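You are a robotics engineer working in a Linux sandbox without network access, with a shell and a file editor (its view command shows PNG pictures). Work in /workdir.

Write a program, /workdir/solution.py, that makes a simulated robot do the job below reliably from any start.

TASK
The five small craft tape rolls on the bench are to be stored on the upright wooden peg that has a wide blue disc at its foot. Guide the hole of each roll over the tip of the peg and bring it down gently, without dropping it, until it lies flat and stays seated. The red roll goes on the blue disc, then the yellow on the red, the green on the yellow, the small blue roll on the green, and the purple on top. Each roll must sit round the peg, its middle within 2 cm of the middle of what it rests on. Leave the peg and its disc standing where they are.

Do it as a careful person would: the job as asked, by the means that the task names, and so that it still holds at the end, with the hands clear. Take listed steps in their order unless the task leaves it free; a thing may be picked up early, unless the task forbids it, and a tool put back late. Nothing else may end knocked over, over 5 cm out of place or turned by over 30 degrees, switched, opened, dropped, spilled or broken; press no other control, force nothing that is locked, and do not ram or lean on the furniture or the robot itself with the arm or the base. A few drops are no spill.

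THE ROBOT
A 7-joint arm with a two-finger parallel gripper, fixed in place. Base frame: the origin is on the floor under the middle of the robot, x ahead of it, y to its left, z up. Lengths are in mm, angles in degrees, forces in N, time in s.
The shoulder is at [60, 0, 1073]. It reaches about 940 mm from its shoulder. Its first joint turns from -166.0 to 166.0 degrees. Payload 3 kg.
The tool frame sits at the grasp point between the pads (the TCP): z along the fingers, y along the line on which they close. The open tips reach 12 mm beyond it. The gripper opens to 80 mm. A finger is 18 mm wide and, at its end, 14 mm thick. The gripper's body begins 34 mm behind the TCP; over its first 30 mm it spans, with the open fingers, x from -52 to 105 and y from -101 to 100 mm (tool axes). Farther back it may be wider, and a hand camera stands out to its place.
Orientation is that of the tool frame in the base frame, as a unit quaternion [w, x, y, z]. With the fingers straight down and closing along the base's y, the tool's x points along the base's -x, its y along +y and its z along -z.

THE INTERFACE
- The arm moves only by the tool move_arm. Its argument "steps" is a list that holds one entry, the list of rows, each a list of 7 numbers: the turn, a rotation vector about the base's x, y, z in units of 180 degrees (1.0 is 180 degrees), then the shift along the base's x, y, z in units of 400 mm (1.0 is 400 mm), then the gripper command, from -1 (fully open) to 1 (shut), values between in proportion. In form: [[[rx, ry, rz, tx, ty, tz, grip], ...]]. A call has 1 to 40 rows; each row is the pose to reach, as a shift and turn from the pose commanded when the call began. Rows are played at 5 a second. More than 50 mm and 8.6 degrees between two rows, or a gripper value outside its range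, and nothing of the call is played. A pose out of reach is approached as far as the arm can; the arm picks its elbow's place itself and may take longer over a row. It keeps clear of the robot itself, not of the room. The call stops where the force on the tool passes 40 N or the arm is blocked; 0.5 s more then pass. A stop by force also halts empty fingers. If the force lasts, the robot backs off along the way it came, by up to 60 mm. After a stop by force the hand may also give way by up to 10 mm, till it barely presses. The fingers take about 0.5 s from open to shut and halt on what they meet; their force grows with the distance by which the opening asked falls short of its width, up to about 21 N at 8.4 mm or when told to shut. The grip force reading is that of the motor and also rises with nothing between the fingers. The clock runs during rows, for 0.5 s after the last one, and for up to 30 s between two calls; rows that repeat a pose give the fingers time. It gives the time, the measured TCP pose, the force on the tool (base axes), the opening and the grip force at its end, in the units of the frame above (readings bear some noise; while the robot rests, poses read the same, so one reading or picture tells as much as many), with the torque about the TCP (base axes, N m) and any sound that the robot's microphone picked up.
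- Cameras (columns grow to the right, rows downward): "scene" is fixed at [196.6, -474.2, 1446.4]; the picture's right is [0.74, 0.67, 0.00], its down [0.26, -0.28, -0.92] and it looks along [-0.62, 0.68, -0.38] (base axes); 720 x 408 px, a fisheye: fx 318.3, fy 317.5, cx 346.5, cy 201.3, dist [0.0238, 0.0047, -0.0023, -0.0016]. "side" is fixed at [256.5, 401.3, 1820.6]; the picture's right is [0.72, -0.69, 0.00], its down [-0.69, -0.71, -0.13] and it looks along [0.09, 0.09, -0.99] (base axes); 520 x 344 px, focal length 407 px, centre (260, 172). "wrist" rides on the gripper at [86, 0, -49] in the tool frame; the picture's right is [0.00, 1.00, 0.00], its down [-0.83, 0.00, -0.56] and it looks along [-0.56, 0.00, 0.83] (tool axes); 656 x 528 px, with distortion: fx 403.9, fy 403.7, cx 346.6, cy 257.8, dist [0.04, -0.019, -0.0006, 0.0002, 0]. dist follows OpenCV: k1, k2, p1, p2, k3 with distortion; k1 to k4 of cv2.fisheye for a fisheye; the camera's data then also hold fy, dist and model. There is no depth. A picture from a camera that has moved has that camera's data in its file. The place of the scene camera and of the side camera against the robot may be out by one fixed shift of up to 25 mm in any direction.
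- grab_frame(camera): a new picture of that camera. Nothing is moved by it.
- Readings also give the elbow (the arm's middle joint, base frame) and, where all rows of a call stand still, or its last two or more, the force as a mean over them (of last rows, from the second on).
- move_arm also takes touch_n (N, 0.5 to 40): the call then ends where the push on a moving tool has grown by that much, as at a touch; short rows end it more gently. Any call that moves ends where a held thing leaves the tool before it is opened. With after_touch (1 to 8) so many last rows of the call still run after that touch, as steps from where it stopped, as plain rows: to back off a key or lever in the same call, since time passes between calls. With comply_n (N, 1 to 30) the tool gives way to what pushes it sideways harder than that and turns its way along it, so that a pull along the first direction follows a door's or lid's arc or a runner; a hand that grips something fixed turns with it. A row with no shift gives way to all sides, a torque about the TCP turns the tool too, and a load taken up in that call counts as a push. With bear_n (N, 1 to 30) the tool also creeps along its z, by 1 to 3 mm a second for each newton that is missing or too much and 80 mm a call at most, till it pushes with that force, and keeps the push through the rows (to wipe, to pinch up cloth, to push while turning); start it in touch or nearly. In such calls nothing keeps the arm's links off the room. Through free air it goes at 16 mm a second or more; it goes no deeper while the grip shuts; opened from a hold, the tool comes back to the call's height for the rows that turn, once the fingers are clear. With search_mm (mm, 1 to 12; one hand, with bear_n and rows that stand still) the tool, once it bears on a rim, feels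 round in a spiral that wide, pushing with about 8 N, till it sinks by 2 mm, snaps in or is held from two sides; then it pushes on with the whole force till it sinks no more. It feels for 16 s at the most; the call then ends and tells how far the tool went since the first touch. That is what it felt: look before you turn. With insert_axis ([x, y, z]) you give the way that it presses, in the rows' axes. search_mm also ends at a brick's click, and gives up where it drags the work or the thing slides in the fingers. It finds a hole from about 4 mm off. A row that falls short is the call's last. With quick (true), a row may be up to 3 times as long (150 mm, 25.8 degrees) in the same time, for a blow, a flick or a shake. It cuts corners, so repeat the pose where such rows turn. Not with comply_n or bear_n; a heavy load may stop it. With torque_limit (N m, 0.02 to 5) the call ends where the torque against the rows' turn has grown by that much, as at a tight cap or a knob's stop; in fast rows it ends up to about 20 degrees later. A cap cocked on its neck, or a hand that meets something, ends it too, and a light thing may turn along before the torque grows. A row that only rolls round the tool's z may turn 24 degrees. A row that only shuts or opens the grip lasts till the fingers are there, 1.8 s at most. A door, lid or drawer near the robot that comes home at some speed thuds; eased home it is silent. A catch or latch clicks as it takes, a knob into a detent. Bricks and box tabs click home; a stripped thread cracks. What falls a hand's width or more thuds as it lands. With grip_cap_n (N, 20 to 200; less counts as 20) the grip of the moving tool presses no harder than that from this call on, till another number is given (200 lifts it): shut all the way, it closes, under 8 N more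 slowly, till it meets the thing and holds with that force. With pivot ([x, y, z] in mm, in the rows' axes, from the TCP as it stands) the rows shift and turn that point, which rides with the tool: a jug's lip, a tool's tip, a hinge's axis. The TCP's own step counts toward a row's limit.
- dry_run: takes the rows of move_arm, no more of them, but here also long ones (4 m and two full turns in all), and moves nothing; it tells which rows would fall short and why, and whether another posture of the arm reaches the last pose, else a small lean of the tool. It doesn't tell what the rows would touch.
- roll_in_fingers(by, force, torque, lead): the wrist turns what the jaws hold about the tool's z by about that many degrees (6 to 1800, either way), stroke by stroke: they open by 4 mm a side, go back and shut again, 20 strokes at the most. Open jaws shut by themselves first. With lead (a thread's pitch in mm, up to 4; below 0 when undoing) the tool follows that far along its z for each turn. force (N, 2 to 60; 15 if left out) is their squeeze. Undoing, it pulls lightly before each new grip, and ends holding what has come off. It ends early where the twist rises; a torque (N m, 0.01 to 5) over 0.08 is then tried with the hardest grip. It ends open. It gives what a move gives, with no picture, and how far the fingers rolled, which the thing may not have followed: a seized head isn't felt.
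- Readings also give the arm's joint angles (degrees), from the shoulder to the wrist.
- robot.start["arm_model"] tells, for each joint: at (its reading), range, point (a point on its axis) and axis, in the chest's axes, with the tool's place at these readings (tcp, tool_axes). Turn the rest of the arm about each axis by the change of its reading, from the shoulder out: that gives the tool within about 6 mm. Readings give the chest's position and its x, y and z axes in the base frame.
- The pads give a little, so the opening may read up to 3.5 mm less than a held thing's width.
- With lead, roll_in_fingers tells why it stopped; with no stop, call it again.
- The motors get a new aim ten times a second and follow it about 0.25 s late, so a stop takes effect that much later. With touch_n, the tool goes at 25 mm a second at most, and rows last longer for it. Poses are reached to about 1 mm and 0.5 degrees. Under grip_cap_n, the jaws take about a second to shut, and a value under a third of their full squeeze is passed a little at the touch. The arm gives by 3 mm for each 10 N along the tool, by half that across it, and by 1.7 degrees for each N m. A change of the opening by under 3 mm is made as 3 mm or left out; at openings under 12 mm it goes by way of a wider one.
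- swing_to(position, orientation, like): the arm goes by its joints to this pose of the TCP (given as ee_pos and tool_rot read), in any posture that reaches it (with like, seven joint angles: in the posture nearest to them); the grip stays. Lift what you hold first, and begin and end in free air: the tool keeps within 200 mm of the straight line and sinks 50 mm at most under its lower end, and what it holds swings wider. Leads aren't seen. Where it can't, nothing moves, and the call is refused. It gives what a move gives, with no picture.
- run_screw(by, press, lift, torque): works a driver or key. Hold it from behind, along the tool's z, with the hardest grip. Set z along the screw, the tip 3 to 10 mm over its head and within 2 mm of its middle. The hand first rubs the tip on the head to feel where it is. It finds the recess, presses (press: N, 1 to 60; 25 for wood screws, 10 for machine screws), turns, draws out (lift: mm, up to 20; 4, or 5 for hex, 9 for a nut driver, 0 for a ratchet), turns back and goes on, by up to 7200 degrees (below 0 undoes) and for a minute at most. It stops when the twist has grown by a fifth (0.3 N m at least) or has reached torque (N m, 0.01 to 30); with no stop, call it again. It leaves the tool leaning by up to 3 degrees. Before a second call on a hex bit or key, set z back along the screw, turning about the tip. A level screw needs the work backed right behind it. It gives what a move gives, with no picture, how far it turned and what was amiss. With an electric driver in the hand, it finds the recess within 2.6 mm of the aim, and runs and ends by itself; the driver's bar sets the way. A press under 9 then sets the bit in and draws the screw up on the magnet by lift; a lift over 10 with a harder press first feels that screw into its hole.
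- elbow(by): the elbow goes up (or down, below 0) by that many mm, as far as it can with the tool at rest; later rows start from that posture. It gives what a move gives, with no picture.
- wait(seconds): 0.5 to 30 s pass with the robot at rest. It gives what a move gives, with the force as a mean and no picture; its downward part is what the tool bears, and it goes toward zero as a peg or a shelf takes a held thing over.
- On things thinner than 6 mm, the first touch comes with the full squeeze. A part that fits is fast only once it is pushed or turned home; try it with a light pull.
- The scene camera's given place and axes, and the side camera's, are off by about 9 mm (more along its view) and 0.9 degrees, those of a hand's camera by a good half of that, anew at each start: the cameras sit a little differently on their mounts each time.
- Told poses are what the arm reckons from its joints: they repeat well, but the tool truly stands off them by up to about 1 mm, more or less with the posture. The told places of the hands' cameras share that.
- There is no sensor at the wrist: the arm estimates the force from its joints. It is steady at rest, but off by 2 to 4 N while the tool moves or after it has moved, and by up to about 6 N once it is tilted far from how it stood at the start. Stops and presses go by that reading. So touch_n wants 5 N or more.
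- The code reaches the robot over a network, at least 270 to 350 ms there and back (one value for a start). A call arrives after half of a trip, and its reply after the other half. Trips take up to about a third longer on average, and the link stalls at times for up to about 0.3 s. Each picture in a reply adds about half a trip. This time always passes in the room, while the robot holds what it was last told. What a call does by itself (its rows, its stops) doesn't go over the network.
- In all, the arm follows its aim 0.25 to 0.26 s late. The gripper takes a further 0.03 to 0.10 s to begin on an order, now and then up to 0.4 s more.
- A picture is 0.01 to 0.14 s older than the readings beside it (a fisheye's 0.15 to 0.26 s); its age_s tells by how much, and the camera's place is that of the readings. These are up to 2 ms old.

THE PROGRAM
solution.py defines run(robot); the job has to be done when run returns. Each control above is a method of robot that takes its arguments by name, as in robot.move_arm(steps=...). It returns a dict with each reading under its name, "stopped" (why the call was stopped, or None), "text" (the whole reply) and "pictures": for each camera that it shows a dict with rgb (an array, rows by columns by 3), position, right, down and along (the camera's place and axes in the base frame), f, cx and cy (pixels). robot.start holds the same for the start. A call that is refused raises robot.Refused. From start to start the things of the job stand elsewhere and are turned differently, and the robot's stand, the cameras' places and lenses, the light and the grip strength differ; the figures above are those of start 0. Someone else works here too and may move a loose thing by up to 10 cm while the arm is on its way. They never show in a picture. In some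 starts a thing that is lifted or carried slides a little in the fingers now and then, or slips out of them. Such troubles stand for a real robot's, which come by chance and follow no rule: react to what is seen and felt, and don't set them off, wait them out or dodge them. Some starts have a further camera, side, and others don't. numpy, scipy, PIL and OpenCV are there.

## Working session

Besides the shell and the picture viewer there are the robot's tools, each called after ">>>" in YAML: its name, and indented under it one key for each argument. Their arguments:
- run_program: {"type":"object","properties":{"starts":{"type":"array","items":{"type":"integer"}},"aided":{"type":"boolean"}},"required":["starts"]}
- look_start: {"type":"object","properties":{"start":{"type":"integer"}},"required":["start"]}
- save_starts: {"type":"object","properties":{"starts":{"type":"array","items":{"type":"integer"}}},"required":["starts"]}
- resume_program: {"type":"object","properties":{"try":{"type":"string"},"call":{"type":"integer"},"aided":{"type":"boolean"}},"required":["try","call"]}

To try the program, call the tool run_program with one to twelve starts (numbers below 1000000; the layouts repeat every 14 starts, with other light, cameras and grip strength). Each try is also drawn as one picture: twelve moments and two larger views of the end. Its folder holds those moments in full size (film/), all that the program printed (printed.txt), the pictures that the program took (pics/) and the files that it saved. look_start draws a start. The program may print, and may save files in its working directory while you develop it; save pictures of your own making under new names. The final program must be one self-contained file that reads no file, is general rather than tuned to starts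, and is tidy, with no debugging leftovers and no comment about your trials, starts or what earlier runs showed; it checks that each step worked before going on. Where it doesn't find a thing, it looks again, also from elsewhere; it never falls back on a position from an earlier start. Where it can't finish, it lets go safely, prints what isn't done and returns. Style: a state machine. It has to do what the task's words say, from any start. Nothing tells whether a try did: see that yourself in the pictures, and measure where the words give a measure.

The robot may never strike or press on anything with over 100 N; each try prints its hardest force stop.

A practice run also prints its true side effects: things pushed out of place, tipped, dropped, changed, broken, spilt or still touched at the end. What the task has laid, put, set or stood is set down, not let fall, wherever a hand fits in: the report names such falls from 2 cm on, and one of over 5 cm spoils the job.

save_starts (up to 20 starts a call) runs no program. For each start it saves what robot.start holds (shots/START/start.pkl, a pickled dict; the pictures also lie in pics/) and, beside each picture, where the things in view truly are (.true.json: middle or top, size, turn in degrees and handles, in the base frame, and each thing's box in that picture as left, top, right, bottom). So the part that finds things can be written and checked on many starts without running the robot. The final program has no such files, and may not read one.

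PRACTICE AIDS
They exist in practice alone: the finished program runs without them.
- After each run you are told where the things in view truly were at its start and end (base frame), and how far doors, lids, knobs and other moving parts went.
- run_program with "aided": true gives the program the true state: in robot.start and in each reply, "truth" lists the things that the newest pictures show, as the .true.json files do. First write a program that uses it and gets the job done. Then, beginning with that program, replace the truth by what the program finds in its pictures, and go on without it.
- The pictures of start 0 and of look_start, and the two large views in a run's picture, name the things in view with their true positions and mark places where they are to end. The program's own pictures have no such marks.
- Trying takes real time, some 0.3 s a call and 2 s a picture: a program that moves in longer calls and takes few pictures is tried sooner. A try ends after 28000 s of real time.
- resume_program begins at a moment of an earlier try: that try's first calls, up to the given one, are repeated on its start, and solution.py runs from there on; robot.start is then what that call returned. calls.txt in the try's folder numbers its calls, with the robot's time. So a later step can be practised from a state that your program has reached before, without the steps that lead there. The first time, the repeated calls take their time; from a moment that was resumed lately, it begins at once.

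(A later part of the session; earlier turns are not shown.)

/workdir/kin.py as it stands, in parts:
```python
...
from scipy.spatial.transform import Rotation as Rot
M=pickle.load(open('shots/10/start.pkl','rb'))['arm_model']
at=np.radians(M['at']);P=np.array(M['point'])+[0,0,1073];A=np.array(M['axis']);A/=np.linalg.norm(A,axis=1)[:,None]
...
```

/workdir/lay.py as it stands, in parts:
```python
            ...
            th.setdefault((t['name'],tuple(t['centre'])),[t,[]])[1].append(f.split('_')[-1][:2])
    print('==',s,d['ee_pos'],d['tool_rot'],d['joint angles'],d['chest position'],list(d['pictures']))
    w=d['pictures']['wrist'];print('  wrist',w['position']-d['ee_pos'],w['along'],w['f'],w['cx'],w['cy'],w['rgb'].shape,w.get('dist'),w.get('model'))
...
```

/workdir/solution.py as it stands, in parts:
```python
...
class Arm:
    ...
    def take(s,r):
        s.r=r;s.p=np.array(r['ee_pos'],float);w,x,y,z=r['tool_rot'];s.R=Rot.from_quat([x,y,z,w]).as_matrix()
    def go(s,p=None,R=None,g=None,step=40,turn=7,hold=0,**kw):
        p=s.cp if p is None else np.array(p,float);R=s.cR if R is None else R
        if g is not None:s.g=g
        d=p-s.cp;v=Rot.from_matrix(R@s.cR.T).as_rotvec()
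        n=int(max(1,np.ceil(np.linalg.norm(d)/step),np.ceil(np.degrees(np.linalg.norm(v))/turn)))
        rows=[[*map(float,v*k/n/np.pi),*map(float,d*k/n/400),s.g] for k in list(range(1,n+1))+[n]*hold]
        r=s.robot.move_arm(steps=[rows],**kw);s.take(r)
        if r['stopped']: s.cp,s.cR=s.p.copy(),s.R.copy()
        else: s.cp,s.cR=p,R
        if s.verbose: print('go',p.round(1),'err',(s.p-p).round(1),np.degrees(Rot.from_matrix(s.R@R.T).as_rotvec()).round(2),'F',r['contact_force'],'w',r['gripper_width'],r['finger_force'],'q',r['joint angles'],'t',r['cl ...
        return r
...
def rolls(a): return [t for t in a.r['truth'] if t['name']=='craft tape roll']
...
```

View /workdir/v/a.png

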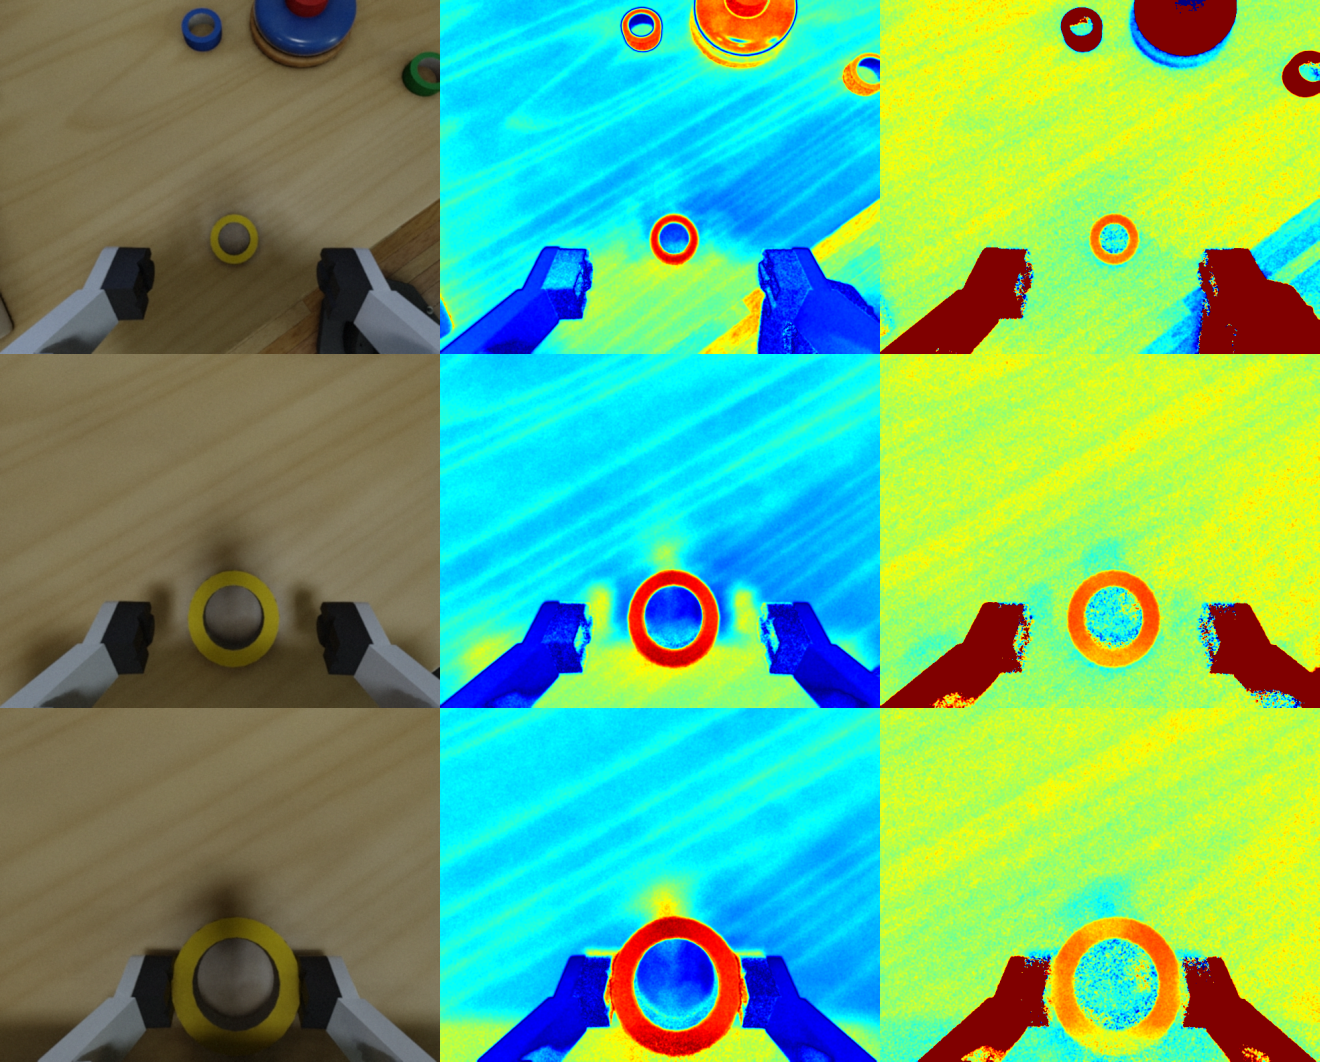

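```bash
cd /workdir; mkdir -p src; cat > src/a_head.py <<'E'
"""Store five tape rolls on the peg: red, yellow, green, blue, purple.

Each roll is taken by its outside with the hand tilted, so that the peg passes
between the palm and the hand camera and the roll is held all the way down.
Everything is found with the hand camera, whose mount is calibrated on the way.
Lengths are in mm, angles in degrees, forces in N.
"""
from dataclasses import dataclass, field, replace

import cv2
import numpy as np
from scipy.ndimage import map_coordinates
from scipy.optimize import least_squares
from scipy.spatial.transform import Rotation

ORDER = ("red", "yellow", "green", "blue", "purple")

# The things. Heights are counted from the bench.
ROLL_RADIUS, HOLE_RADIUS, ROLL_HEIGHT = 22.0, 15.0, 15.0
PEG_RADIUS, PEG_HEIGHT, PEG_DOME = 10.0, 135.0, 6.0
DISC_RADIUS, DISC_TOP, DISC_ROUNDING = 52.0, 34.5, 10.5
FOOT_RADIUS = 58.0

# Hue from, hue to, saturation from, saturation to, in a white-balanced picture.
COLOURS = {
    "red": (-18, 13, 0.55, 1.0),
    "yellow": (42, 66, 0.66, 1.0),
    "green": (90, 158, 0.38, 1.0),
    "blue": (200, 243, 0.42, 1.0),
    "purple": (250, 312, 0.35, 1.0),
    "peg": (17, 40, 0.30, 0.78),
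    "wood": (20, 50, 0.16, 0.72),
}
BENCH_RGB = np.array([1.0, 0.835, 0.59])

UP = np.array([0.0, 0.0, 1.0])


def unit(vector):
    return vector / np.linalg.norm(vector, axis=-1, keepdims=True)


def level(heading):
    """The level unit vector with this heading."""
    return np.array([np.cos(np.radians(heading)), np.sin(np.radians(heading)), 0.0])


def heading_of(vector):
    return float(np.degrees(np.arctan2(vector[1], vector[0])))


def wrap(angle):
    return (angle + 180.0) % 360.0 - 180.0


def at_height(point, z):
    return np.array([point[0], point[1], z])


def apart(a, b):
    """The distance between two points as seen from above."""
    return float(np.hypot(a[0] - b[0], a[1] - b[1]))


def spokes(axis, count=48):
    """Unit vectors all round an axis."""
    first = unit(np.cross(axis, [0.36, 0.48, 0.8]))
    angles = np.linspace(0, 2 * np.pi, count, endpoint=False)[:, None]
    return np.cos(angles) * first + np.sin(angles) * np.cross(axis, first)


E
cat > src/b_vision.py <<'E'
# ---------------------------------------------------------------- pictures

class View:
    """One picture of the hand camera. `mount` corrects its told place and axes."""

    def __init__(self, picture, mount, gain):
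        self.told_eye = np.array(picture["position"], float)
        told = np.array([picture["right"], picture["down"], picture["along"]], float)
        self.told_axes = Rotation.from_matrix(told.T).as_matrix()
        self.lens = np.array([[picture["f"], 0, picture["cx"]],
                              [0, picture.get("fy", picture["f"]), picture["cy"]],
                              [0, 0, 1]], float)
        self.dist = np.array(picture.get("dist", np.zeros(5)), float)
        self.hsv = to_hsv(picture["rgb"] * gain)
        self.remount(mount)

    def remount(self, mount):
        self.eye = self.told_eye + self.told_axes @ mount[:3]
        self.axes = self.told_axes @ Rotation.from_rotvec(mount[3:], degrees=True).as_matrix()

    def local(self, points):
        return (points - self.eye) @ self.axes

    def world(self, local):
        return self.eye + local @ self.axes.T

    def project(self, points):
        local = self.local(np.atleast_2d(points))
        x, y = np.clip(local[:, :2] / np.maximum(local[:, 2:], 1.0), -1.3, 1.3).T
        k1, k2, p1, p2, k3 = self.dist
        r2 = x * x + y * y
        radial = 1 + r2 * (k1 + r2 * (k2 + r2 * k3))
        bent = np.c_[x * radial + 2 * p1 * x * y + p2 * (r2 + 2 * x * x),
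                     y * radial + 2 * p2 * x * y + p1 * (r2 + 2 * y * y)]
        return bent * self.lens.diagonal()[:2] + self.lens[:2, 2]

    def rays(self, pixels):
        flat = cv2.undistortPoints(np.reshape(pixels, (-1, 1, 2)).astype(float),
                                   self.lens, self.dist)[:, 0]
        return unit(np.c_[flat, np.ones(len(flat))]) @ self.axes.T

    def shows(self, points):
        """Which points lie within the picture's frame."""
        pixels = self.project(points)
        rows, columns = self.hsv.shape[:2]
        return np.all((pixels > 2) & (pixels < [columns - 3, rows - 3]), axis=1)

    def sample(self, image, points):
        return map_coordinates(image, self.project(points).T[::-1], output=float,
                               order=1, mode="nearest")

    def mask(self, colour):
        low, high, palest, deepest = COLOURS[colour]
        hue, saturation, value = cv2.split(self.hsv)
        mask = (((hue - low) % 360 <= high - low) & (saturation >= palest)
                & (saturation <= deepest) & (saturation * value > 0.025))
        return cv2.medianBlur(mask.astype(np.uint8), 3)


def to_hsv(rgb):
    smooth = cv2.GaussianBlur(rgb.astype(np.float32) / 255, (0, 0), 0.7)
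    return cv2.cvtColor(smooth, cv2.COLOR_RGB2HSV)


def white_balance(rgb):
    """Channel gains that give the bench, the light wood in a picture, its proper tint."""
    hue, saturation, value = cv2.split(to_hsv(rgb))
    wood = (np.abs(hue - 39) < 16) & (saturation > 0.22) & (saturation < 0.6)
    if wood.mean() < 0.1:
        return np.ones(3)
    gain = BENCH_RGB / np.median(rgb[wood & (value >= np.median(value[wood]))], axis=0)
    return np.clip(gain / gain[1], 0.85, 1.18)


def edge_distance(mask):
    """Pixels to the mask's edge: positive outside, negative inside."""
    outside = cv2.distanceTransform(1 - mask, cv2.DIST_L2, 5)
    inside = cv2.distanceTransform(mask, cv2.DIST_L2, 5)
    signed = np.where(mask > 0, 0.5 - inside, outside - 0.5)
    return cv2.GaussianBlur(np.clip(signed, -500, 500), (0, 0), 0.7)


def patches(view, mask, least_area):
    """Each patch of a mask and each hole in one: its ray, its half angle's tangent, is a hole."""
    contours, tree = cv2.findContours(mask, cv2.RETR_CCOMP, cv2.CHAIN_APPROX_NONE)
    for index, contour in enumerate(contours):
        hull = cv2.convexHull(contour)
        if cv2.contourArea(hull) < least_area:
            continue
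        rays = view.rays(hull)
        middle = unit(rays.mean(axis=0))
        across = spokes(middle, 4)[:2]
        flat = rays @ across.T / (rays @ middle)[:, None]
        shift, size = cv2.minEnclosingCircle((flat * 1000).astype(np.float32))
        yield unit(middle + np.array(shift) / 1000 @ across), size / 1000, tree[0, index, 3] >= 0


@dataclass
class Fit:
    """A round thing as found in a picture; score is the share of its outline that was there."""
    centre: np.ndarray
    axis: np.ndarray
    score: float = 1.0

    @property
    def lean(self):
        return float(np.degrees(np.arccos(min(1.0, abs(self.axis[2])))))


def roll_outline(centre, axis, eye):
    """The edges of a roll's coloured part: its silhouette and the near rim of its hole."""
    around = spokes(axis)
    half = axis * np.copysign(ROLL_HEIGHT / 2, axis @ (eye - centre))
    wall_seen = (around @ (eye - centre) > ROLL_RADIUS)[:, None]
    return centre + np.r_[ROLL_RADIUS * around + np.where(wall_seen, -half, half),
                          HOLE_RADIUS * around + half]


def disc_outline(centre, axis, eye):
    around = spokes(axis, 72)
    core = centre + (DISC_RADIUS - DISC_ROUNDING) * around
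    return core + DISC_ROUNDING * unit(np.cross(np.cross(axis, around), eye - core))


def tip_outline(centre, axis, eye):
    return centre + PEG_RADIUS * spokes(unit(eye - centre))


def fit_outline(view, edges, outline, centre, axis=UP, may_lean=False):
    """Move a thing till its outline lies on the edges of its colour."""
    across = spokes(axis, 4)[:2]

    def placed(x):
        return centre + x[:3], unit(axis + x[4:] @ across / ROLL_RADIUS) if may_lean else axis

    def misfit(x):
        points = outline(*placed(x), view.eye)
        gaps = np.where(view.shows(points), view.sample(edges, points) - x[3], 1.0)
        return np.r_[gaps, np.full(8, x[3]), 0.3 * x[4:]]

    x = np.zeros(6 if may_lean else 4)
    for scale in (3.0, 0.8):
        x = least_squares(misfit, x, loss="cauchy", f_scale=scale, max_nfev=25, ftol=1e-3).x
    centre, axis = placed(x)
    points = outline(centre, axis, view.eye)
    slack = 0.6 + 0.25 * view.lens[0, 0] / np.linalg.norm(centre - view.eye)
    gaps = np.abs(view.sample(edges, points) - np.clip(x[3], -1, 1))
    score = np.mean(view.shows(points) & (gaps < slack))
    return Fit(centre, axis * np.copysign(1.0, axis[2]), float(score))


def fit_roll(view, edges, centre, thorough):
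    """The best pose for a roll about here: lying flat, unless a leaning one fits clearly better."""
    flat = fit_outline(view, edges, roll_outline, centre)
    if not thorough or flat.score > 0.9:
        return flat
    leaning = max((fit_outline(view, edges, roll_outline, centre,
                               unit(level(heading) + rise * UP), may_lean=True)
                   for rise, turn in ((1.2, 360), (0.0, 180)) for heading in range(0, turn, 45)),
                  key=lambda fit: fit.score)
    return leaning if leaning.score > flat.score + 0.12 else flat


def find_roll(view, colour, plausible, thorough=False):
    """The roll of this colour, at a place that is `plausible`, or None."""
    mask = view.mask(colour)
    edges = edge_distance(mask)
    fits = []
    for ray, size, is_hole in patches(view, mask, 80):
        if is_hole:
            seed = view.eye + ray * HOLE_RADIUS / size - UP * ROLL_HEIGHT / 2
        else:
            seed = view.eye + ray * (ROLL_RADIUS / size + ROLL_HEIGHT / 2)
        if plausible(seed, 80):
            fits.append(fit_roll(view, edges, seed, thorough and not is_hole))
    fits = [fit for fit in fits if fit.score > 0.62 and plausible(fit.centre, 0)]
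    return max(fits, key=lambda fit: fit.score, default=None)


def find_disc(view, plausible):
    """The wide blue disc, which unlike a blue dish has something else in its middle, or None."""
    mask = view.mask("blue")
    edges = edge_distance(mask)
    fits = []
    for ray, size, is_hole in patches(view, mask, 1200):
        seed = view.eye + ray * DISC_RADIUS / size
        if is_hole or not plausible(seed, 120):
            continue
        fit = fit_outline(view, edges, disc_outline, seed)
        top = fit.centre + DISC_ROUNDING * UP
        face = view.sample(mask, top + 0.75 * DISC_RADIUS * spokes(UP)).mean()
        middle = view.sample(mask, top + 0.5 * PEG_RADIUS * spokes(UP)).mean()
        if fit.score > 0.55 and face > 0.6 and middle < 0.5 and plausible(fit.centre, 0):
            fits.append(fit)
    return max(fits, key=lambda fit: fit.score, default=None)


E
cat > t1.py <<'E'
import pickle,time,sys
exec(open('src/a_head.py').read()+open('src/b_vision.py').read())
L=pickle.load(open('runs/005_start5/log.pkl','rb'))
g=white_balance(L[1]['pic']['rgb']);print(g)
ok=lambda p,s: 860-s<p[2]<1100+s
obs=[];t0=time.time()
for l in L[:47]:
    v=View(l['pic'],np.zeros(6),g);ts=[t for t in l['truth'] if t['name']=='craft tape roll'];o=l['tag']
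    for c,t in zip(ORDER,ts):
        f=find_roll(v,c,ok)
        if f:
            o+=' %s %s %.2f'%(c[0],(f.centre-t['centre']).round(0),f.score)
            if t['centre'][2]<909 and f.score>.85:obs.append((v,v.local(f.centre),np.array(t['centre'][:2]+[907.5]),l['tag']+c,c))
    f=find_disc(v,ok)
    if f:o+=' D %s %.2f'%((f.centre-[511,592,924]).round(0),f.score);obs.append((v,v.local(f.centre),np.array([511,592,924.]),l['tag']+'D','D'))
    if l['tag'][-1] not in '23':print(o)
print(time.time()-t0)
def res(x,o=[o for o in obs if o[4]!='D']):
    r=[]
    for v,loc,t,*_ in o:
        v.remount(x);p=v.local(t);r+=list((unit(p)-unit(loc))*np.linalg.norm(p))
    return np.array(r)
x=least_squares(res,np.zeros(6)).x;print(x,res(x).std())
for c in ORDER+('D',):
    o=[]
    for v,loc,t,tag,cc in obs:
        v.remount(x)
        if cc==c:o.append('%d:%.3f'%(np.linalg.norm(loc),np.linalg.norm(loc)/np.linalg.norm(v.local(t))))
    print(c,' '.join(o))
# radii
for l in L:
    if l['tag'][:4] in('near','pegB') and l['tag'][4]<'4':
        v=View(l['pic'],x,g);i=int(l['tag'][4])
        if l['tag'][0]=='n':m=v.mask(ORDER[i]);z=915;c=[t for t in l['truth'] if t['name']=='craft tape roll'][i]['centre']
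        else:m=v.mask('peg');z=1029;c=[511,592]
        o=''
        for k in cv2.findContours(m,cv2.RETR_LIST,cv2.CHAIN_APPROX_NONE)[0]:
            if len(k)<60:continue
            r=v.rays(k);p=v.eye+r*((z-v.eye[2])/r[:,2:]);q=p.mean(0)
            if apart(q,c)<5:o+=' r=%.2f at %s'%(np.median(np.linalg.norm(p-q,axis=1)),(q[:2]-c[:2]).round(1))
        print(l['tag'],o)
E
python3 t1.py
```

```text
[1.0807653  1.         1.00552741]
survey g [-10.   9. -20.] 0.91 p [ -1.  24. -34.] 0.91
survey r [ -2.   0. -22.] 0.98 y [-13.  13. -38.] 0.80 g [  0.  -3. -25.] 0.98 b [  4.  18. -39.] 0.93 p [ 11.   5. -33.] 1.00 D [-8. -9. -1.] 0.90
survey r [ -6.   6. -15.] 1.00 y [-15.  12. -21.] 0.75 g [ -6.   3. -15.] 1.00 b [ -4.  14. -18.] 0.93 p [  3.   9. -22.] 0.90 D [-11.   1.   5.] 0.74
survey r [ -0.  -3. -18.] 0.95 g [  0.  -6. -16.] 0.96 b [  3.  11. -28.] 0.90 D [ -5. -11.   0.] 0.90
survey r [ 10.  -0. -16.] 0.81 g [ 11.  -5. -18.] 0.91 b [ 12.   7. -19.] 0.73 p [ 16.   0. -14.] 1.00 D [ 9. -5.  7.] 0.88
over0 r [ 9.  3. -7.] 0.93 g [ 9. -1. -9.] 0.81 b [10.  8. -7.] 0.91 p [14.  4. -6.] 0.98 D [7. 1. 7.] 0.90
near0 r [ 7.  3. -1.] 1.00 g [ 7.  0. -1.] 0.67 D [6. 1. 5.] 0.78
at0 r [ 7.  2. -1.] 1.00
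shut0 r [ 6.  2. -1.] 0.86
lift0 r [ 6.  2. -0.] 0.86 b [ 9.  8. -7.] 0.92 p [14.  4. -6.] 0.95 D [7. 1. 8.] 0.89
pegA0 r [ 7. -1. -0.] 0.82 g [ 8. -7. -8.] 0.83 b [  9.   4. -13.] 0.62 p [12. -2. -6.] 0.89 D [ 8. -2.  6.] 0.81
pegB0 g [  7.  -8. -10.] 0.91 b [  7.   3. -13.] 0.93 p [11. -2. -7.] 0.93 D [ 8. -2.  4.] 0.94
pegC0 r [ 7. -0. -1.] 0.78 g [ 6. -7. -8.] 0.84 p [11. -2. -6.] 0.95
seat0 p [ 9. -1. -1.] 0.93
done0 g [ 8. -7. -8.] 0.83 p [13. -2. -6.] 0.92 D [ 8. -1.  6.] 0.94
check0 r [15. -2. -9.] 0.68 g [10. -7. -5.] 0.92 b [11.  1. -6.] 0.99 p [16. -3. -5.] 0.73 D [ 6. -1.  8.] 0.86
over1 y [ 8.  1. -3.] 0.98 g [13. -3. -2.] 0.62 b [15.  4. -4.] 0.99
near1 y [ 7.  2. -2.] 0.97
at1 y [ 6.  2. -1.] 0.83
shut1 y [ 6.  2. -1.] 0.80
lift1 y [6. 1. 0.] 0.90 b [15.  4. -4.] 1.00 D [6. 1. 7.] 0.56
pegA1 y [ 7. -1.  1.] 0.71 g [ 8. -7. -7.] 0.83 b [  8.   5. -13.] 0.62 p [13. -2. -6.] 0.89 D [ 8. -1.  6.] 0.81
pegB1 r [ 8. -2. -1.] 0.67 g [  7.  -8. -11.] 0.92 b [  7.   3. -13.] 0.95 p [11. -2. -8.] 0.90 D [ 8. -2.  4.] 0.93
pegC1 y [ 6. -0. -0.] 0.67 g [ 6. -7. -8.] 0.85 p [12. -2. -7.] 0.92
seat1 p [ 9. -1. -2.] 0.93
done1 y [ 9. -1. -6.] 0.72 g [ 8. -7. -8.] 0.80 p [13. -2. -7.] 0.90 D [ 8. -1.  6.] 0.94
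check1 y [15. -2. -9.] 0.74 g [11. -7. -5.] 0.89 b [11.  1. -5.] 1.00 p [15. -2. -4.] 0.72 D [ 6. -1.  8.] 0.86
8.364781379699707
[ 0.79666395  6.41560577  0.46154758 -0.48080243 -0.18218849  0.03755132] 0.30034795013574345
red 500:1.042 437:1.037 419:1.040 271:1.030 147:1.018 106:1.022 106:1.020
yellow 268:1.017 147:1.022
green 543:1.043 492:1.050 438:1.036 404:1.039 407:1.053 309:1.044 325:1.036 309:1.045 301:1.041 326:1.038 270:1.028 146:1.018 106:1.023
blue 616:1.077 510:1.044 533:1.063 329:1.034 326:1.034 292:1.046 297:1.030 359:1.029 352:1.030 292:1.044 297:1.029 292:1.048 297:1.027 273:1.036 145:1.017 106:1.022 106:1.019
purple 635:1.071 585:1.064 509:1.050 442:1.042 323:1.035 318:1.034 301:1.032 287:1.028 275:1.033 171:1.023 302:1.036 301:1.034 287:1.031 274:1.037 183:1.026 301:1.036 321:1.029 218:1.018 317:1.030 302:1.036 286:1.030 275:1.037 197:1.028 302:1.035 343:1.044 339:1.044 303:1.037 288:1.030 275:1.036 211:1.027
D 509:0.991 435:0.987 432:0.990 387:0.985 261:0.981 152:0.977 258:0.980 240:0.984 237:0.984 239:0.983 266:0.982 340:0.989 240:0.984 236:0.984 239:0.984 267:0.982 282:0.982 281:0.981 240:0.985 236:0.984 240:0.985 267:0.983 267:0.986 237:0.881 236:0.967 237:0.984 164:0.982
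near0  r=14.53 at [ 0.5 -0.1] r=21.67 at [ 0.3 -0.2]
pegB0  r=9.02 at [-0.7 -0.7]
near1  r=14.55 at [-0.2 -0.4] r=21.49 at [-0.7 -0.5]
pegB1  r=9.15 at [-0.7 -0.5] r=31.01 at [-1.2 -0.4]
near2  r=14.75 at [-0.7 -0.5] r=21.53 at [-0.9 -0.6]
pegB2  r=9.28 at [-0.7 -0.2]
near3  r=14.73 at [-0.5 -0.4] r=21.57 at [-0.6 -0.4]
pegB3  r=9.34 at [-0.6 -0.2]
```

```bash
cd /workdir; python3 - <<'E'
s=open('src/b_vision.py').read()
s=s.replace('''        self.hsv = to_hsv(picture["rgb"] * gain)
''','''        self.rgb = (picture["rgb"] * gain).astype(np.float32)
        self.hsv = to_hsv(self.rgb)
''')
s=s.replace('''        return cv2.medianBlur(mask.astype(np.uint8), 3)

''','''        return cv2.medianBlur(mask.astype(np.uint8), 3)

    def sharp_mask(self, colour):
        """The mask with its rim put halfway between the colours on either side."""
        mask = self.mask(colour)
        inside = cv2.erode(mask, np.ones((3, 3), np.uint8))
        outside = 1 - cv2.dilate(mask, np.ones((5, 5), np.uint8))
        rim = (inside + outside) == 0
        unlike = []
        for side in (inside, outside):
            weight = cv2.GaussianBlur(side.astype(np.float32), (0, 0), 1.5)
            total = cv2.GaussianBlur(self.rgb * side[..., None], (0, 0), 1.5)
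            rim &= weight > 1e-3
            unlike.append(np.linalg.norm(self.rgb - total / (weight[..., None] + 1e-9), axis=2))
        return np.where(rim, unlike[0] < unlike[1], mask).astype(np.uint8)

''')
s=s.replace('mask = view.mask(colour)\n    edges','mask = view.sharp_mask(colour)\n    edges').replace('mask = view.mask("blue")','mask = view.sharp_mask("blue")')
open('src/b_vision.py','w').write(s)
s=open('src/a_head.py').read()
s=s.replace('22.0, 15.0, 15.0','21.8, 14.7, 15.0').replace('10.0, 135.0','9.2, 135.0').replace('52.0, 34.5','53.2, 34.5')
open('src/a_head.py','w').write(s)
E
sed -i "s/v.mask(/v.sharp_mask(/g; s/if l\['tag'\]\[-1\] not in '23':print(o)/if l['tag'][-1] not in '023':print(o)/" t1.py
cat >> t1.py <<'E'
for l in L:
    if l['tag'][:4] in('lift','pegB','pegC') and l['tag'][4]<'4':
        v=View(l['pic'],x,g);i=int(l['tag'][4]);R=l['R']
        ax=R@[.743,0,-.669]
        f=fit_outline(v,edge_distance(v.sharp_mask(ORDER[i])),roll_outline,l['p']+R@[-4,0,9],ax,True)
        a=R.T@f.axis
        print(l['tag'],(R.T@(f.centre-l['p'])).round(1),'tilt %.1f side %.1f'%(np.degrees(np.arctan2(a[0],-a[2])),np.degrees(a[1])),round(f.score,2))
E
python3 t1.py
```

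```text
[1.0807653  1.         1.00552741]
survey g [-10.  -1.  -5.] 0.97 p [ -7.   8. -16.] 0.99
survey r [-5. -5. -9.] 1.00 y [ -9.  -2. -14.] 0.84 g [-5. -6. -8.] 1.00 b [ -2.   3. -20.] 1.00 p [  1.  -1. -19.] 1.00 D [-7. -8. -2.] 0.93
survey r [-8.  4. -3.] 0.99 y [-11.   6.  -6.] 0.81 g [-9.  3. -2.] 1.00 b [-8.  6. -5.] 1.00 p [-6.  5. -7.] 0.89 D [-10.   3.   3.] 0.74
survey r [-2. -7. -8.] 1.00 y [ -7.  -3. -13.] 0.62 g [-4. -9. -2.] 0.97 b [ -2.  -3. -12.] 1.00 D [ -4. -10.  -2.] 0.93
survey r [ 10.  -2. -12.] 0.99 g [ 9. -4. -1.] 1.00 b [10. -1. -5.] 0.78 p [11. -2. -2.] 1.00 D [ 9. -5.  4.] 0.89
over1 y [8. 1. 1.] 1.00 g [6. 2. 6.] 0.65 b [8. 1. 3.] 1.00
near1 y [7. 2. 1.] 1.00
at1 y [6. 2. 1.] 0.85
shut1 y [6. 2. 1.] 0.89
lift1 y [7. 1. 1.] 1.00 g [7. 3. 6.] 0.62 b [9. 2. 3.] 1.00
pegA1 y [ 7. -1.  2.] 0.90 g [ 8. -1.  2.] 0.97 b [ 9.  1. -3.] 0.67 p [ 9. -1.  2.] 1.00 D [ 8. -1.  3.] 0.82
pegB1 r [ 8. -2.  1.] 0.65 g [ 8. -2. -2.] 0.99 b [ 8. -1. -4.] 0.97 p [ 8. -1. -0.] 1.00 D [ 8. -2.  1.] 0.93
pegC1 y [ 7. -1.  1.] 0.80 g [ 8. -2.  1.] 0.97 p [ 9. -1.  1.] 1.00
seat1 p [ 7. -0.  2.] 0.98
done1 y [ 8. -1.  2.] 0.73 g [ 8. -2.  1.] 0.98 p [ 9. -1.  1.] 1.00 D [ 8. -1.  3.] 0.96
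check1 y [ 8. -1.  3.] 0.75 g [ 8. -2.  3.] 1.00 b [ 9. -1.  2.] 1.00 p [ 9. -1.  4.] 0.82 D [ 8. -1.  6.] 0.90
13.505449056625366
[ 0.70787801  5.90657235  0.04316588 -0.56331384 -0.17212317  0.02287504] 0.2749906865515807
red 485:1.011 425:1.007 408:1.012 401:1.031 266:1.008 144:0.999 105:1.002 105:1.000
yellow 263:0.998 145:1.000 105:1.002 105:1.001
green 525:1.007 473:1.010 426:1.005 389:0.999 389:1.007 299:1.005 298:1.008 292:1.004 299:1.005 315:1.003 298:1.003 299:1.008 292:1.006 298:1.004 316:1.004 265:1.007 143:0.999 104:1.001
blue 591:1.032 495:1.012 511:1.018 319:1.003 317:1.005 282:1.008 290:1.002 349:1.000 343:1.002 282:1.007 290:1.002 282:1.009 290:1.002 266:1.009 143:0.998 104:1.001 105:1.000
purple 610:1.028 567:1.030 492:1.014 428:1.009 314:1.003 309:1.003 292:1.003 279:1.001 267:1.003 167:0.999 293:1.005 292:1.003 279:1.002 266:1.003 179:1.000 292:1.004 312:0.999 213:0.996 309:1.002 293:1.004 278:1.002 267:1.005 192:1.001 293:1.005 331:1.006 328:1.009 293:1.004 280:1.002 267:1.004 206:1.001
D 511:0.994 438:0.993 435:0.994 390:0.991 264:0.991 155:0.991 261:0.991 243:0.994 240:0.995 242:0.993 270:0.993 243:0.994 239:0.996 242:0.994 269:0.991 286:0.993 285:0.993 243:0.996 239:0.997 243:0.995 270:0.993 269:0.995 240:0.891 239:0.979 240:0.996 166:0.993
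near0  r=14.74 at [ 0.6 -0.1] r=21.68 at [ 0.3 -0. ]
pegB0  r=9.08 at [-0.1 -0.6]
near1  r=14.85 at [-0.1 -0.8] r=21.61 at [-0.7 -0.4]
pegB1  r=9.22 at [-0.5 -0. ] r=30.63 at [-1.  -0.3]
near2  r=14.89 at [-0.6 -0.5] r=21.64 at [-0.8 -0.6]
pegB2  r=9.14 at [-0.1  0.7]
near3  r=14.79 at [-0.5 -0.2] r=21.73 at [-0.5 -0.5]
pegB3  r=9.15 at [-0.1 -0.4]
lift0 [-2.4 -0.2  9.4] tilt 46.8 side 0.5 0.95
pegB0 [-3.5  0.8 10.2] tilt 46.5 side -0.5 0.98
pegC0 [-3.4  0.6  9.8] tilt 44.4 side 0.9 0.94
lift1 [-4.4  0.1  9.5] tilt 46.4 side 0.5 1.0
pegB1 [-4.9  0.7  9.5] tilt 48.8 side -0.8 0.92
pegC1 [-4.6  0.2  9.4] tilt 46.4 side 3.3 0.82
lift2 [-4.9 -0.   8.2] tilt 47.3 side 1.4 0.92
pegB2 [-4.5  0.5  9.1] tilt 47.8 side 0.7 0.97
pegC2 [-3.8  0.8  8.7] tilt 44.5 side 0.3 0.98
lift3 [-4.   0.2  8.5] tilt 47.2 side 0.7 0.93
pegB3 [-5.   0.4  9.3] tilt 48.6 side -0.2 0.99
pegC3 [-5.4  0.1  9.5] tilt 47.4 side 0.7 0.71
```

```bash
cd /workdir; sed -i 's/21.8, 14.7, 15.0/21.7, 14.8, 15.0/; s/9.2, 135.0/9.1, 135.0/; s/53.2, 34.5/53.5, 34.5/' src/a_head.py
python3 - <<'E'
s=open('/workdir/src/a_head.py').read()
s=s.replace('''FOOT_RADIUS = 58.0
''','''FOOT_RADIUS, FOOT_TOP = 58.0, 14.0

# The hand and its use.
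GRASP_TILT = 50.0             # as far as the hand can lean with its tips on the bench
THREAD_TILTS = (43.0, 56.0)   # tilts at which the peg passes between palm and camera
BENCH_TILTS = (-12.0, 51.0)   # tilts at which the tips are the hand's lowest part
TIP_GAP = 1.5                 # the tips stay this far above a roll's underside
WIDE, READY, SQUEEZE = 80.0, 58.0, 30.0   # openings; SQUEEZE can't close on the peg
TRAVEL_HEIGHT = PEG_HEIGHT + 45.0
WRIST_LENGTH, WRIST_OFFSET, ARM_LENGTH = 207.0, 88.0, 708.0
LIGHT_TOUCH, FIRM_TOUCH = 6.0, 9.0
''')
open('/workdir/src/a_head.py','w').write(s)
E
cat >> src/b_vision.py <<'E'
def find_tip(view, expected):
    """The peg's tip in a picture taken from above it, or None."""
    fit = fit_outline(view, edge_distance(view.sharp_mask("peg")), tip_outline, expected)
    ray = fit.centre - view.eye
    tip = view.eye + ray * (expected[2] - view.eye[2]) / ray[2]
    if fit.score > 0.5 and abs(fit.centre[2] - expected[2]) < 15 and apart(tip, expected) < 5:
        return tip
    return None


def find_held(view, colour, expected, tool_axes):
    """The roll between the fingers, which may have slid or swivelled there, or None."""
    edges = edge_distance(view.sharp_mask(colour))
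    fits = [fit_outline(view, edges, roll_outline, expected.centre, expected.axis, True)]
    for swivel in (0, 25, -25, 55, -55, 90):
        if max(fit.score for fit in fits) > 0.8:
            break
        axis = Rotation.from_rotvec(swivel * tool_axes[:, 1], degrees=True).apply(expected.axis)
        fits += [fit_outline(view, edges, roll_outline, expected.centre + 6 * slide, axis, True)
                 for slide in spokes(tool_axes[:, 1], 4)]
    best = max(fits, key=lambda fit: fit.score)
    return best if best.score > 0.45 else None


def is_on_peg(view, foot, place):
    """Whether a slanting picture shows the right roll at this place of the pile."""
    middle = foot + UP * (DISC_TOP + (place + 0.5) * ROLL_HEIGHT)
    facing = heading_of(view.eye - foot)
    band = middle + ROLL_RADIUS * np.array([level(facing + turn) for turn in range(-45, 46, 9)])
    mask = view.mask(ORDER[place])
    return bool(view.shows(band).all()) and any(
        view.sample(mask, band + rise * UP).mean() > 0.7 for rise in (-3, 0, 3))


E
cat > src/c_map.py <<'E'
# ---------------------------------------------------------------- what is known of the bench

@dataclass
class Track:
    """The sightings of one thing while it lay at one place on the bench."""
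    place: np.ndarray
    height: float
    sightings: list = field(default_factory=list)


class Bench:
    """The bench's height, the things on it, its bare parts and the camera's mount."""

    def __init__(self, robot, shoulder):
        self.robot = robot
        self.shoulder = shoulder
        self.mount = np.zeros(6)
        self.gain = None
        self.calibrated = False
        self.z = None
        self.foot = None        # the peg's axis, at the bench
        self.rolls = {}         # colour: Fit, of the loose rolls
        self.tracks = []
        self.open_tracks = {}
        self.touches = []
        self.overviews = []
        self.bare = []          # pairs of a view and its distances to unknown things

    def picture(self):
        picture = self.robot.grab_frame(camera="wrist")["pictures"]["wrist"]
        if self.foot is None:
            self.gain = white_balance(picture["rgb"])
        return View(picture, self.mount, self.gain)

    def note_disc(self, view):
        def plausible(centre, slack):
            if self.z is None:
                return abs(centre[2] - self.shoulder[2] + 200) < 250 + slack
            return abs(centre[2] - self.z - DISC_TOP + DISC_ROUNDING) < 35 + slack

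        fit = find_disc(view, plausible)
        if fit is None:
            return False
        height = DISC_TOP - DISC_ROUNDING
        if self.z is None:
            self.z = fit.centre[2] - height
        self.foot = self.put_on_bench("disc", view, fit, height) - height * UP
        return True

    def note_roll(self, view, colour, thorough=False):
        def plausible(centre, slack):
            return (-25 - slack < centre[2] - self.z < 75 + slack
                    and 20 - slack < apart(centre, self.foot) < 700 + slack
                    and apart(centre, self.shoulder) < 960 + slack)

        fit = find_roll(view, colour, plausible, thorough)
        if fit is None:
            return False
        depth_doubt = 0.03 * np.linalg.norm(fit.centre - view.eye) + (3 if self.calibrated else 20)
        if fit.lean < 12 and fit.centre[2] - self.z - ROLL_HEIGHT / 2 < depth_doubt:
            fit = Fit(self.put_on_bench(colour, view, fit, ROLL_HEIGHT / 2), UP, fit.score)
        if self.calibrated or colour not in self.rolls or fit.score > 0.85:
            self.rolls[colour] = fit
        return True

    def forget_roll(self, colour):
        self.rolls.pop(colour, None)
        self.open_tracks.pop(colour, None)

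    def put_on_bench(self, name, view, fit, height):
        """Where a thing that lies on the bench is. A clear sighting also serves to calibrate."""
        local = view.local(fit.centre)

        def place():
            ray = view.axes @ local
            return view.eye + ray * (self.z + height - view.eye[2]) / ray[2]

        if fit.score > 0.85:
            track = self.open_tracks.get(name)
            if track is None or apart(track.place, place()) > (4 if self.calibrated else 40):
                track = self.open_tracks[name] = Track(place()[:2], height)
                self.tracks.append(track)
            track.sightings.append((view.told_eye, view.told_axes, local))
            self.calibrate()
            view.remount(self.mount)
        return place()

    def note_touch(self, z):
        self.touches.append(z)
        self.calibrate()

    def calibrate(self):
        """Fit the camera's mount, the bench's height and the places to all that was seen and felt."""
        rows = [(index, track.height, *sighting) for index, track in enumerate(self.tracks)
                for sighting in track.sightings]
        if not rows:
            return
        which, heights, eyes, axes, locals_ = map(np.array, zip(*rows))
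        ranges = np.linalg.norm(locals_, axis=1)
        rays = unit(np.einsum("nij,nj->ni", axes, locals_))

        def misfit(x):
            mounted = x[:3] + Rotation.from_rotvec(x[3:6], degrees=True).apply(locals_)
            gaps = (eyes + np.einsum("nij,nj->ni", axes, mounted)
                    - np.c_[x[7:].reshape(-1, 2)[which], x[6] + heights])
            along = np.sum(gaps * rays, axis=1)
            across = (gaps - along[:, None] * rays) / (0.5 + ranges[:, None] / 700)
            return np.r_[across.ravel(), along / (0.8 + 12 * (ranges / 450) ** 3),
                         x[:3] / 8, x[3:6] / 0.7, (np.array(self.touches) - x[6]) / 0.4]

        start = np.r_[self.mount, self.z, np.ravel([track.place for track in self.tracks])]
        x = least_squares(misfit, start, loss="soft_l1", f_scale=1.5, max_nfev=50).x
        self.mount, self.z = x[:6], x[6]
        for track, place in zip(self.tracks, x[7:].reshape(-1, 2)):
            track.place = place

    def middle(self):
        """The middle of the things of the job."""
        places = np.array([self.foot] + [fit.centre for fit in self.rolls.values()])
        return at_height((places.min(axis=0) + places.max(axis=0)) / 2, self.z)

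    def posts(self, piled=0, without=None):
        """The known things as upright cylinders: x, y, radius and top."""
        stand = ((FOOT_RADIUS, FOOT_TOP), (DISC_RADIUS, DISC_TOP), (PEG_RADIUS, PEG_HEIGHT),
                 (ROLL_RADIUS + 3, DISC_TOP + piled * ROLL_HEIGHT))
        posts = [(*self.foot[:2], radius, self.z + top) for radius, top in stand]
        posts += [(*fit.centre[:2], ROLL_RADIUS + 1, fit.centre[2] + half_height(fit.lean))
                  for colour, fit in self.rolls.items() if colour != without]
        return np.array(posts)

    def note_bare(self, view):
        """Keep where this picture shows nothing but wood and known things."""
        view.remount(self.mount)
        unknown = 1 - view.mask("wood")
        for x, y, radius, top in self.posts():
            rim = [x, y, 0] + (radius + 6) * spokes(UP, 24)
            pixels = view.project(np.r_[rim + self.z * UP, rim + top * UP])
            cv2.fillConvexPoly(unknown, cv2.convexHull(pixels.astype(np.int32)), 0)
        unknown = cv2.morphologyEx(unknown, cv2.MORPH_OPEN, np.ones((7, 7), np.uint8))
        self.bare.append((view, edge_distance(unknown)))

    def room_from_unknown(self, points):
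        """How far each point is at least from anything unknown, going by the best picture."""
        points = np.c_[points[:, :2], np.minimum(points[:, 2], self.z + 60)]
        return np.max([np.where(view.shows(points), view.sample(edges, points)
                                * view.local(points)[:, 2] / view.lens[0, 0], -20)
                       for view, edges in self.bare], axis=0)

    def free_spot(self, near):
        """A roomy, well reachable spot that is surely bench, as it lies between things seen on it."""
        places = [at_height(track.place, self.z) for track in self.tracks] + [self.foot]
        spots = np.array([a + share * (b - a) for a in places for b in places
                          for share in (0.15, 0.3, 0.5)])
        room = np.minimum(room_from_posts(spots, self.posts()), self.room_from_unknown(spots))
        costs = [0.05 * apart(spot, near) + max(0, apart(spot, self.shoulder) - 720)
                 for spot in spots]
        return spots[np.argmax(np.minimum(room, 85) - costs)]


def half_height(lean):
    """How far a roll that leans so much reaches above and below its middle."""
    lean = np.radians(abs(lean))
    return ROLL_HEIGHT / 2 * abs(np.cos(lean)) + ROLL_RADIUS * np.sin(lean)


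def room_from_posts(points, posts):
    """Each point's distance to the nearest post, negative within one."""
    beside = np.linalg.norm(points[:, None, :2] - posts[:, :2], axis=2) - posts[:, 2]
    above = points[:, 2:] - posts[:, 3]
    room = (np.hypot(np.maximum(beside, 0), np.maximum(above, 0))
            + np.minimum(np.maximum(beside, above), 0))
    return room.min(axis=1, initial=1000.0)


E
sed -i '/self.overviews = \[\]/d' src/c_map.py
cat > src/d_arm.py <<'E'
# ---------------------------------------------------------------- the arm

@dataclass(frozen=True)
class Pose:
    """The fingers lean by `tilt` from straight down towards `heading`, the camera on top.

    The heading is not wrapped: it also tells how far the wrist is wound up.
    """
    tcp: np.ndarray
    heading: float
    tilt: float

    @property
    def axes(self):
        ahead, tilt = level(self.heading), np.radians(self.tilt)
        x = ahead * np.cos(tilt) + UP * np.sin(tilt)
        z = ahead * np.sin(tilt) - UP * np.cos(tilt)
        return np.c_[x, np.cross(z, x), z]

    def at(self, z):
        return replace(self, tcp=at_height(self.tcp, z))

    def shifted(self, shift):
        return replace(self, tcp=self.tcp + shift)

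    def blend(self, other, share):
        return Pose(self.tcp + share * (other.tcp - self.tcp),
                    self.heading + share * (other.heading - self.heading),
                    self.tilt + share * (other.tilt - self.tilt))


def tip_depth(tilt):
    """How far the fingertips reach below the TCP."""
    return 12.9 * np.cos(np.radians(tilt)) + 9.6 * abs(np.sin(np.radians(tilt)))


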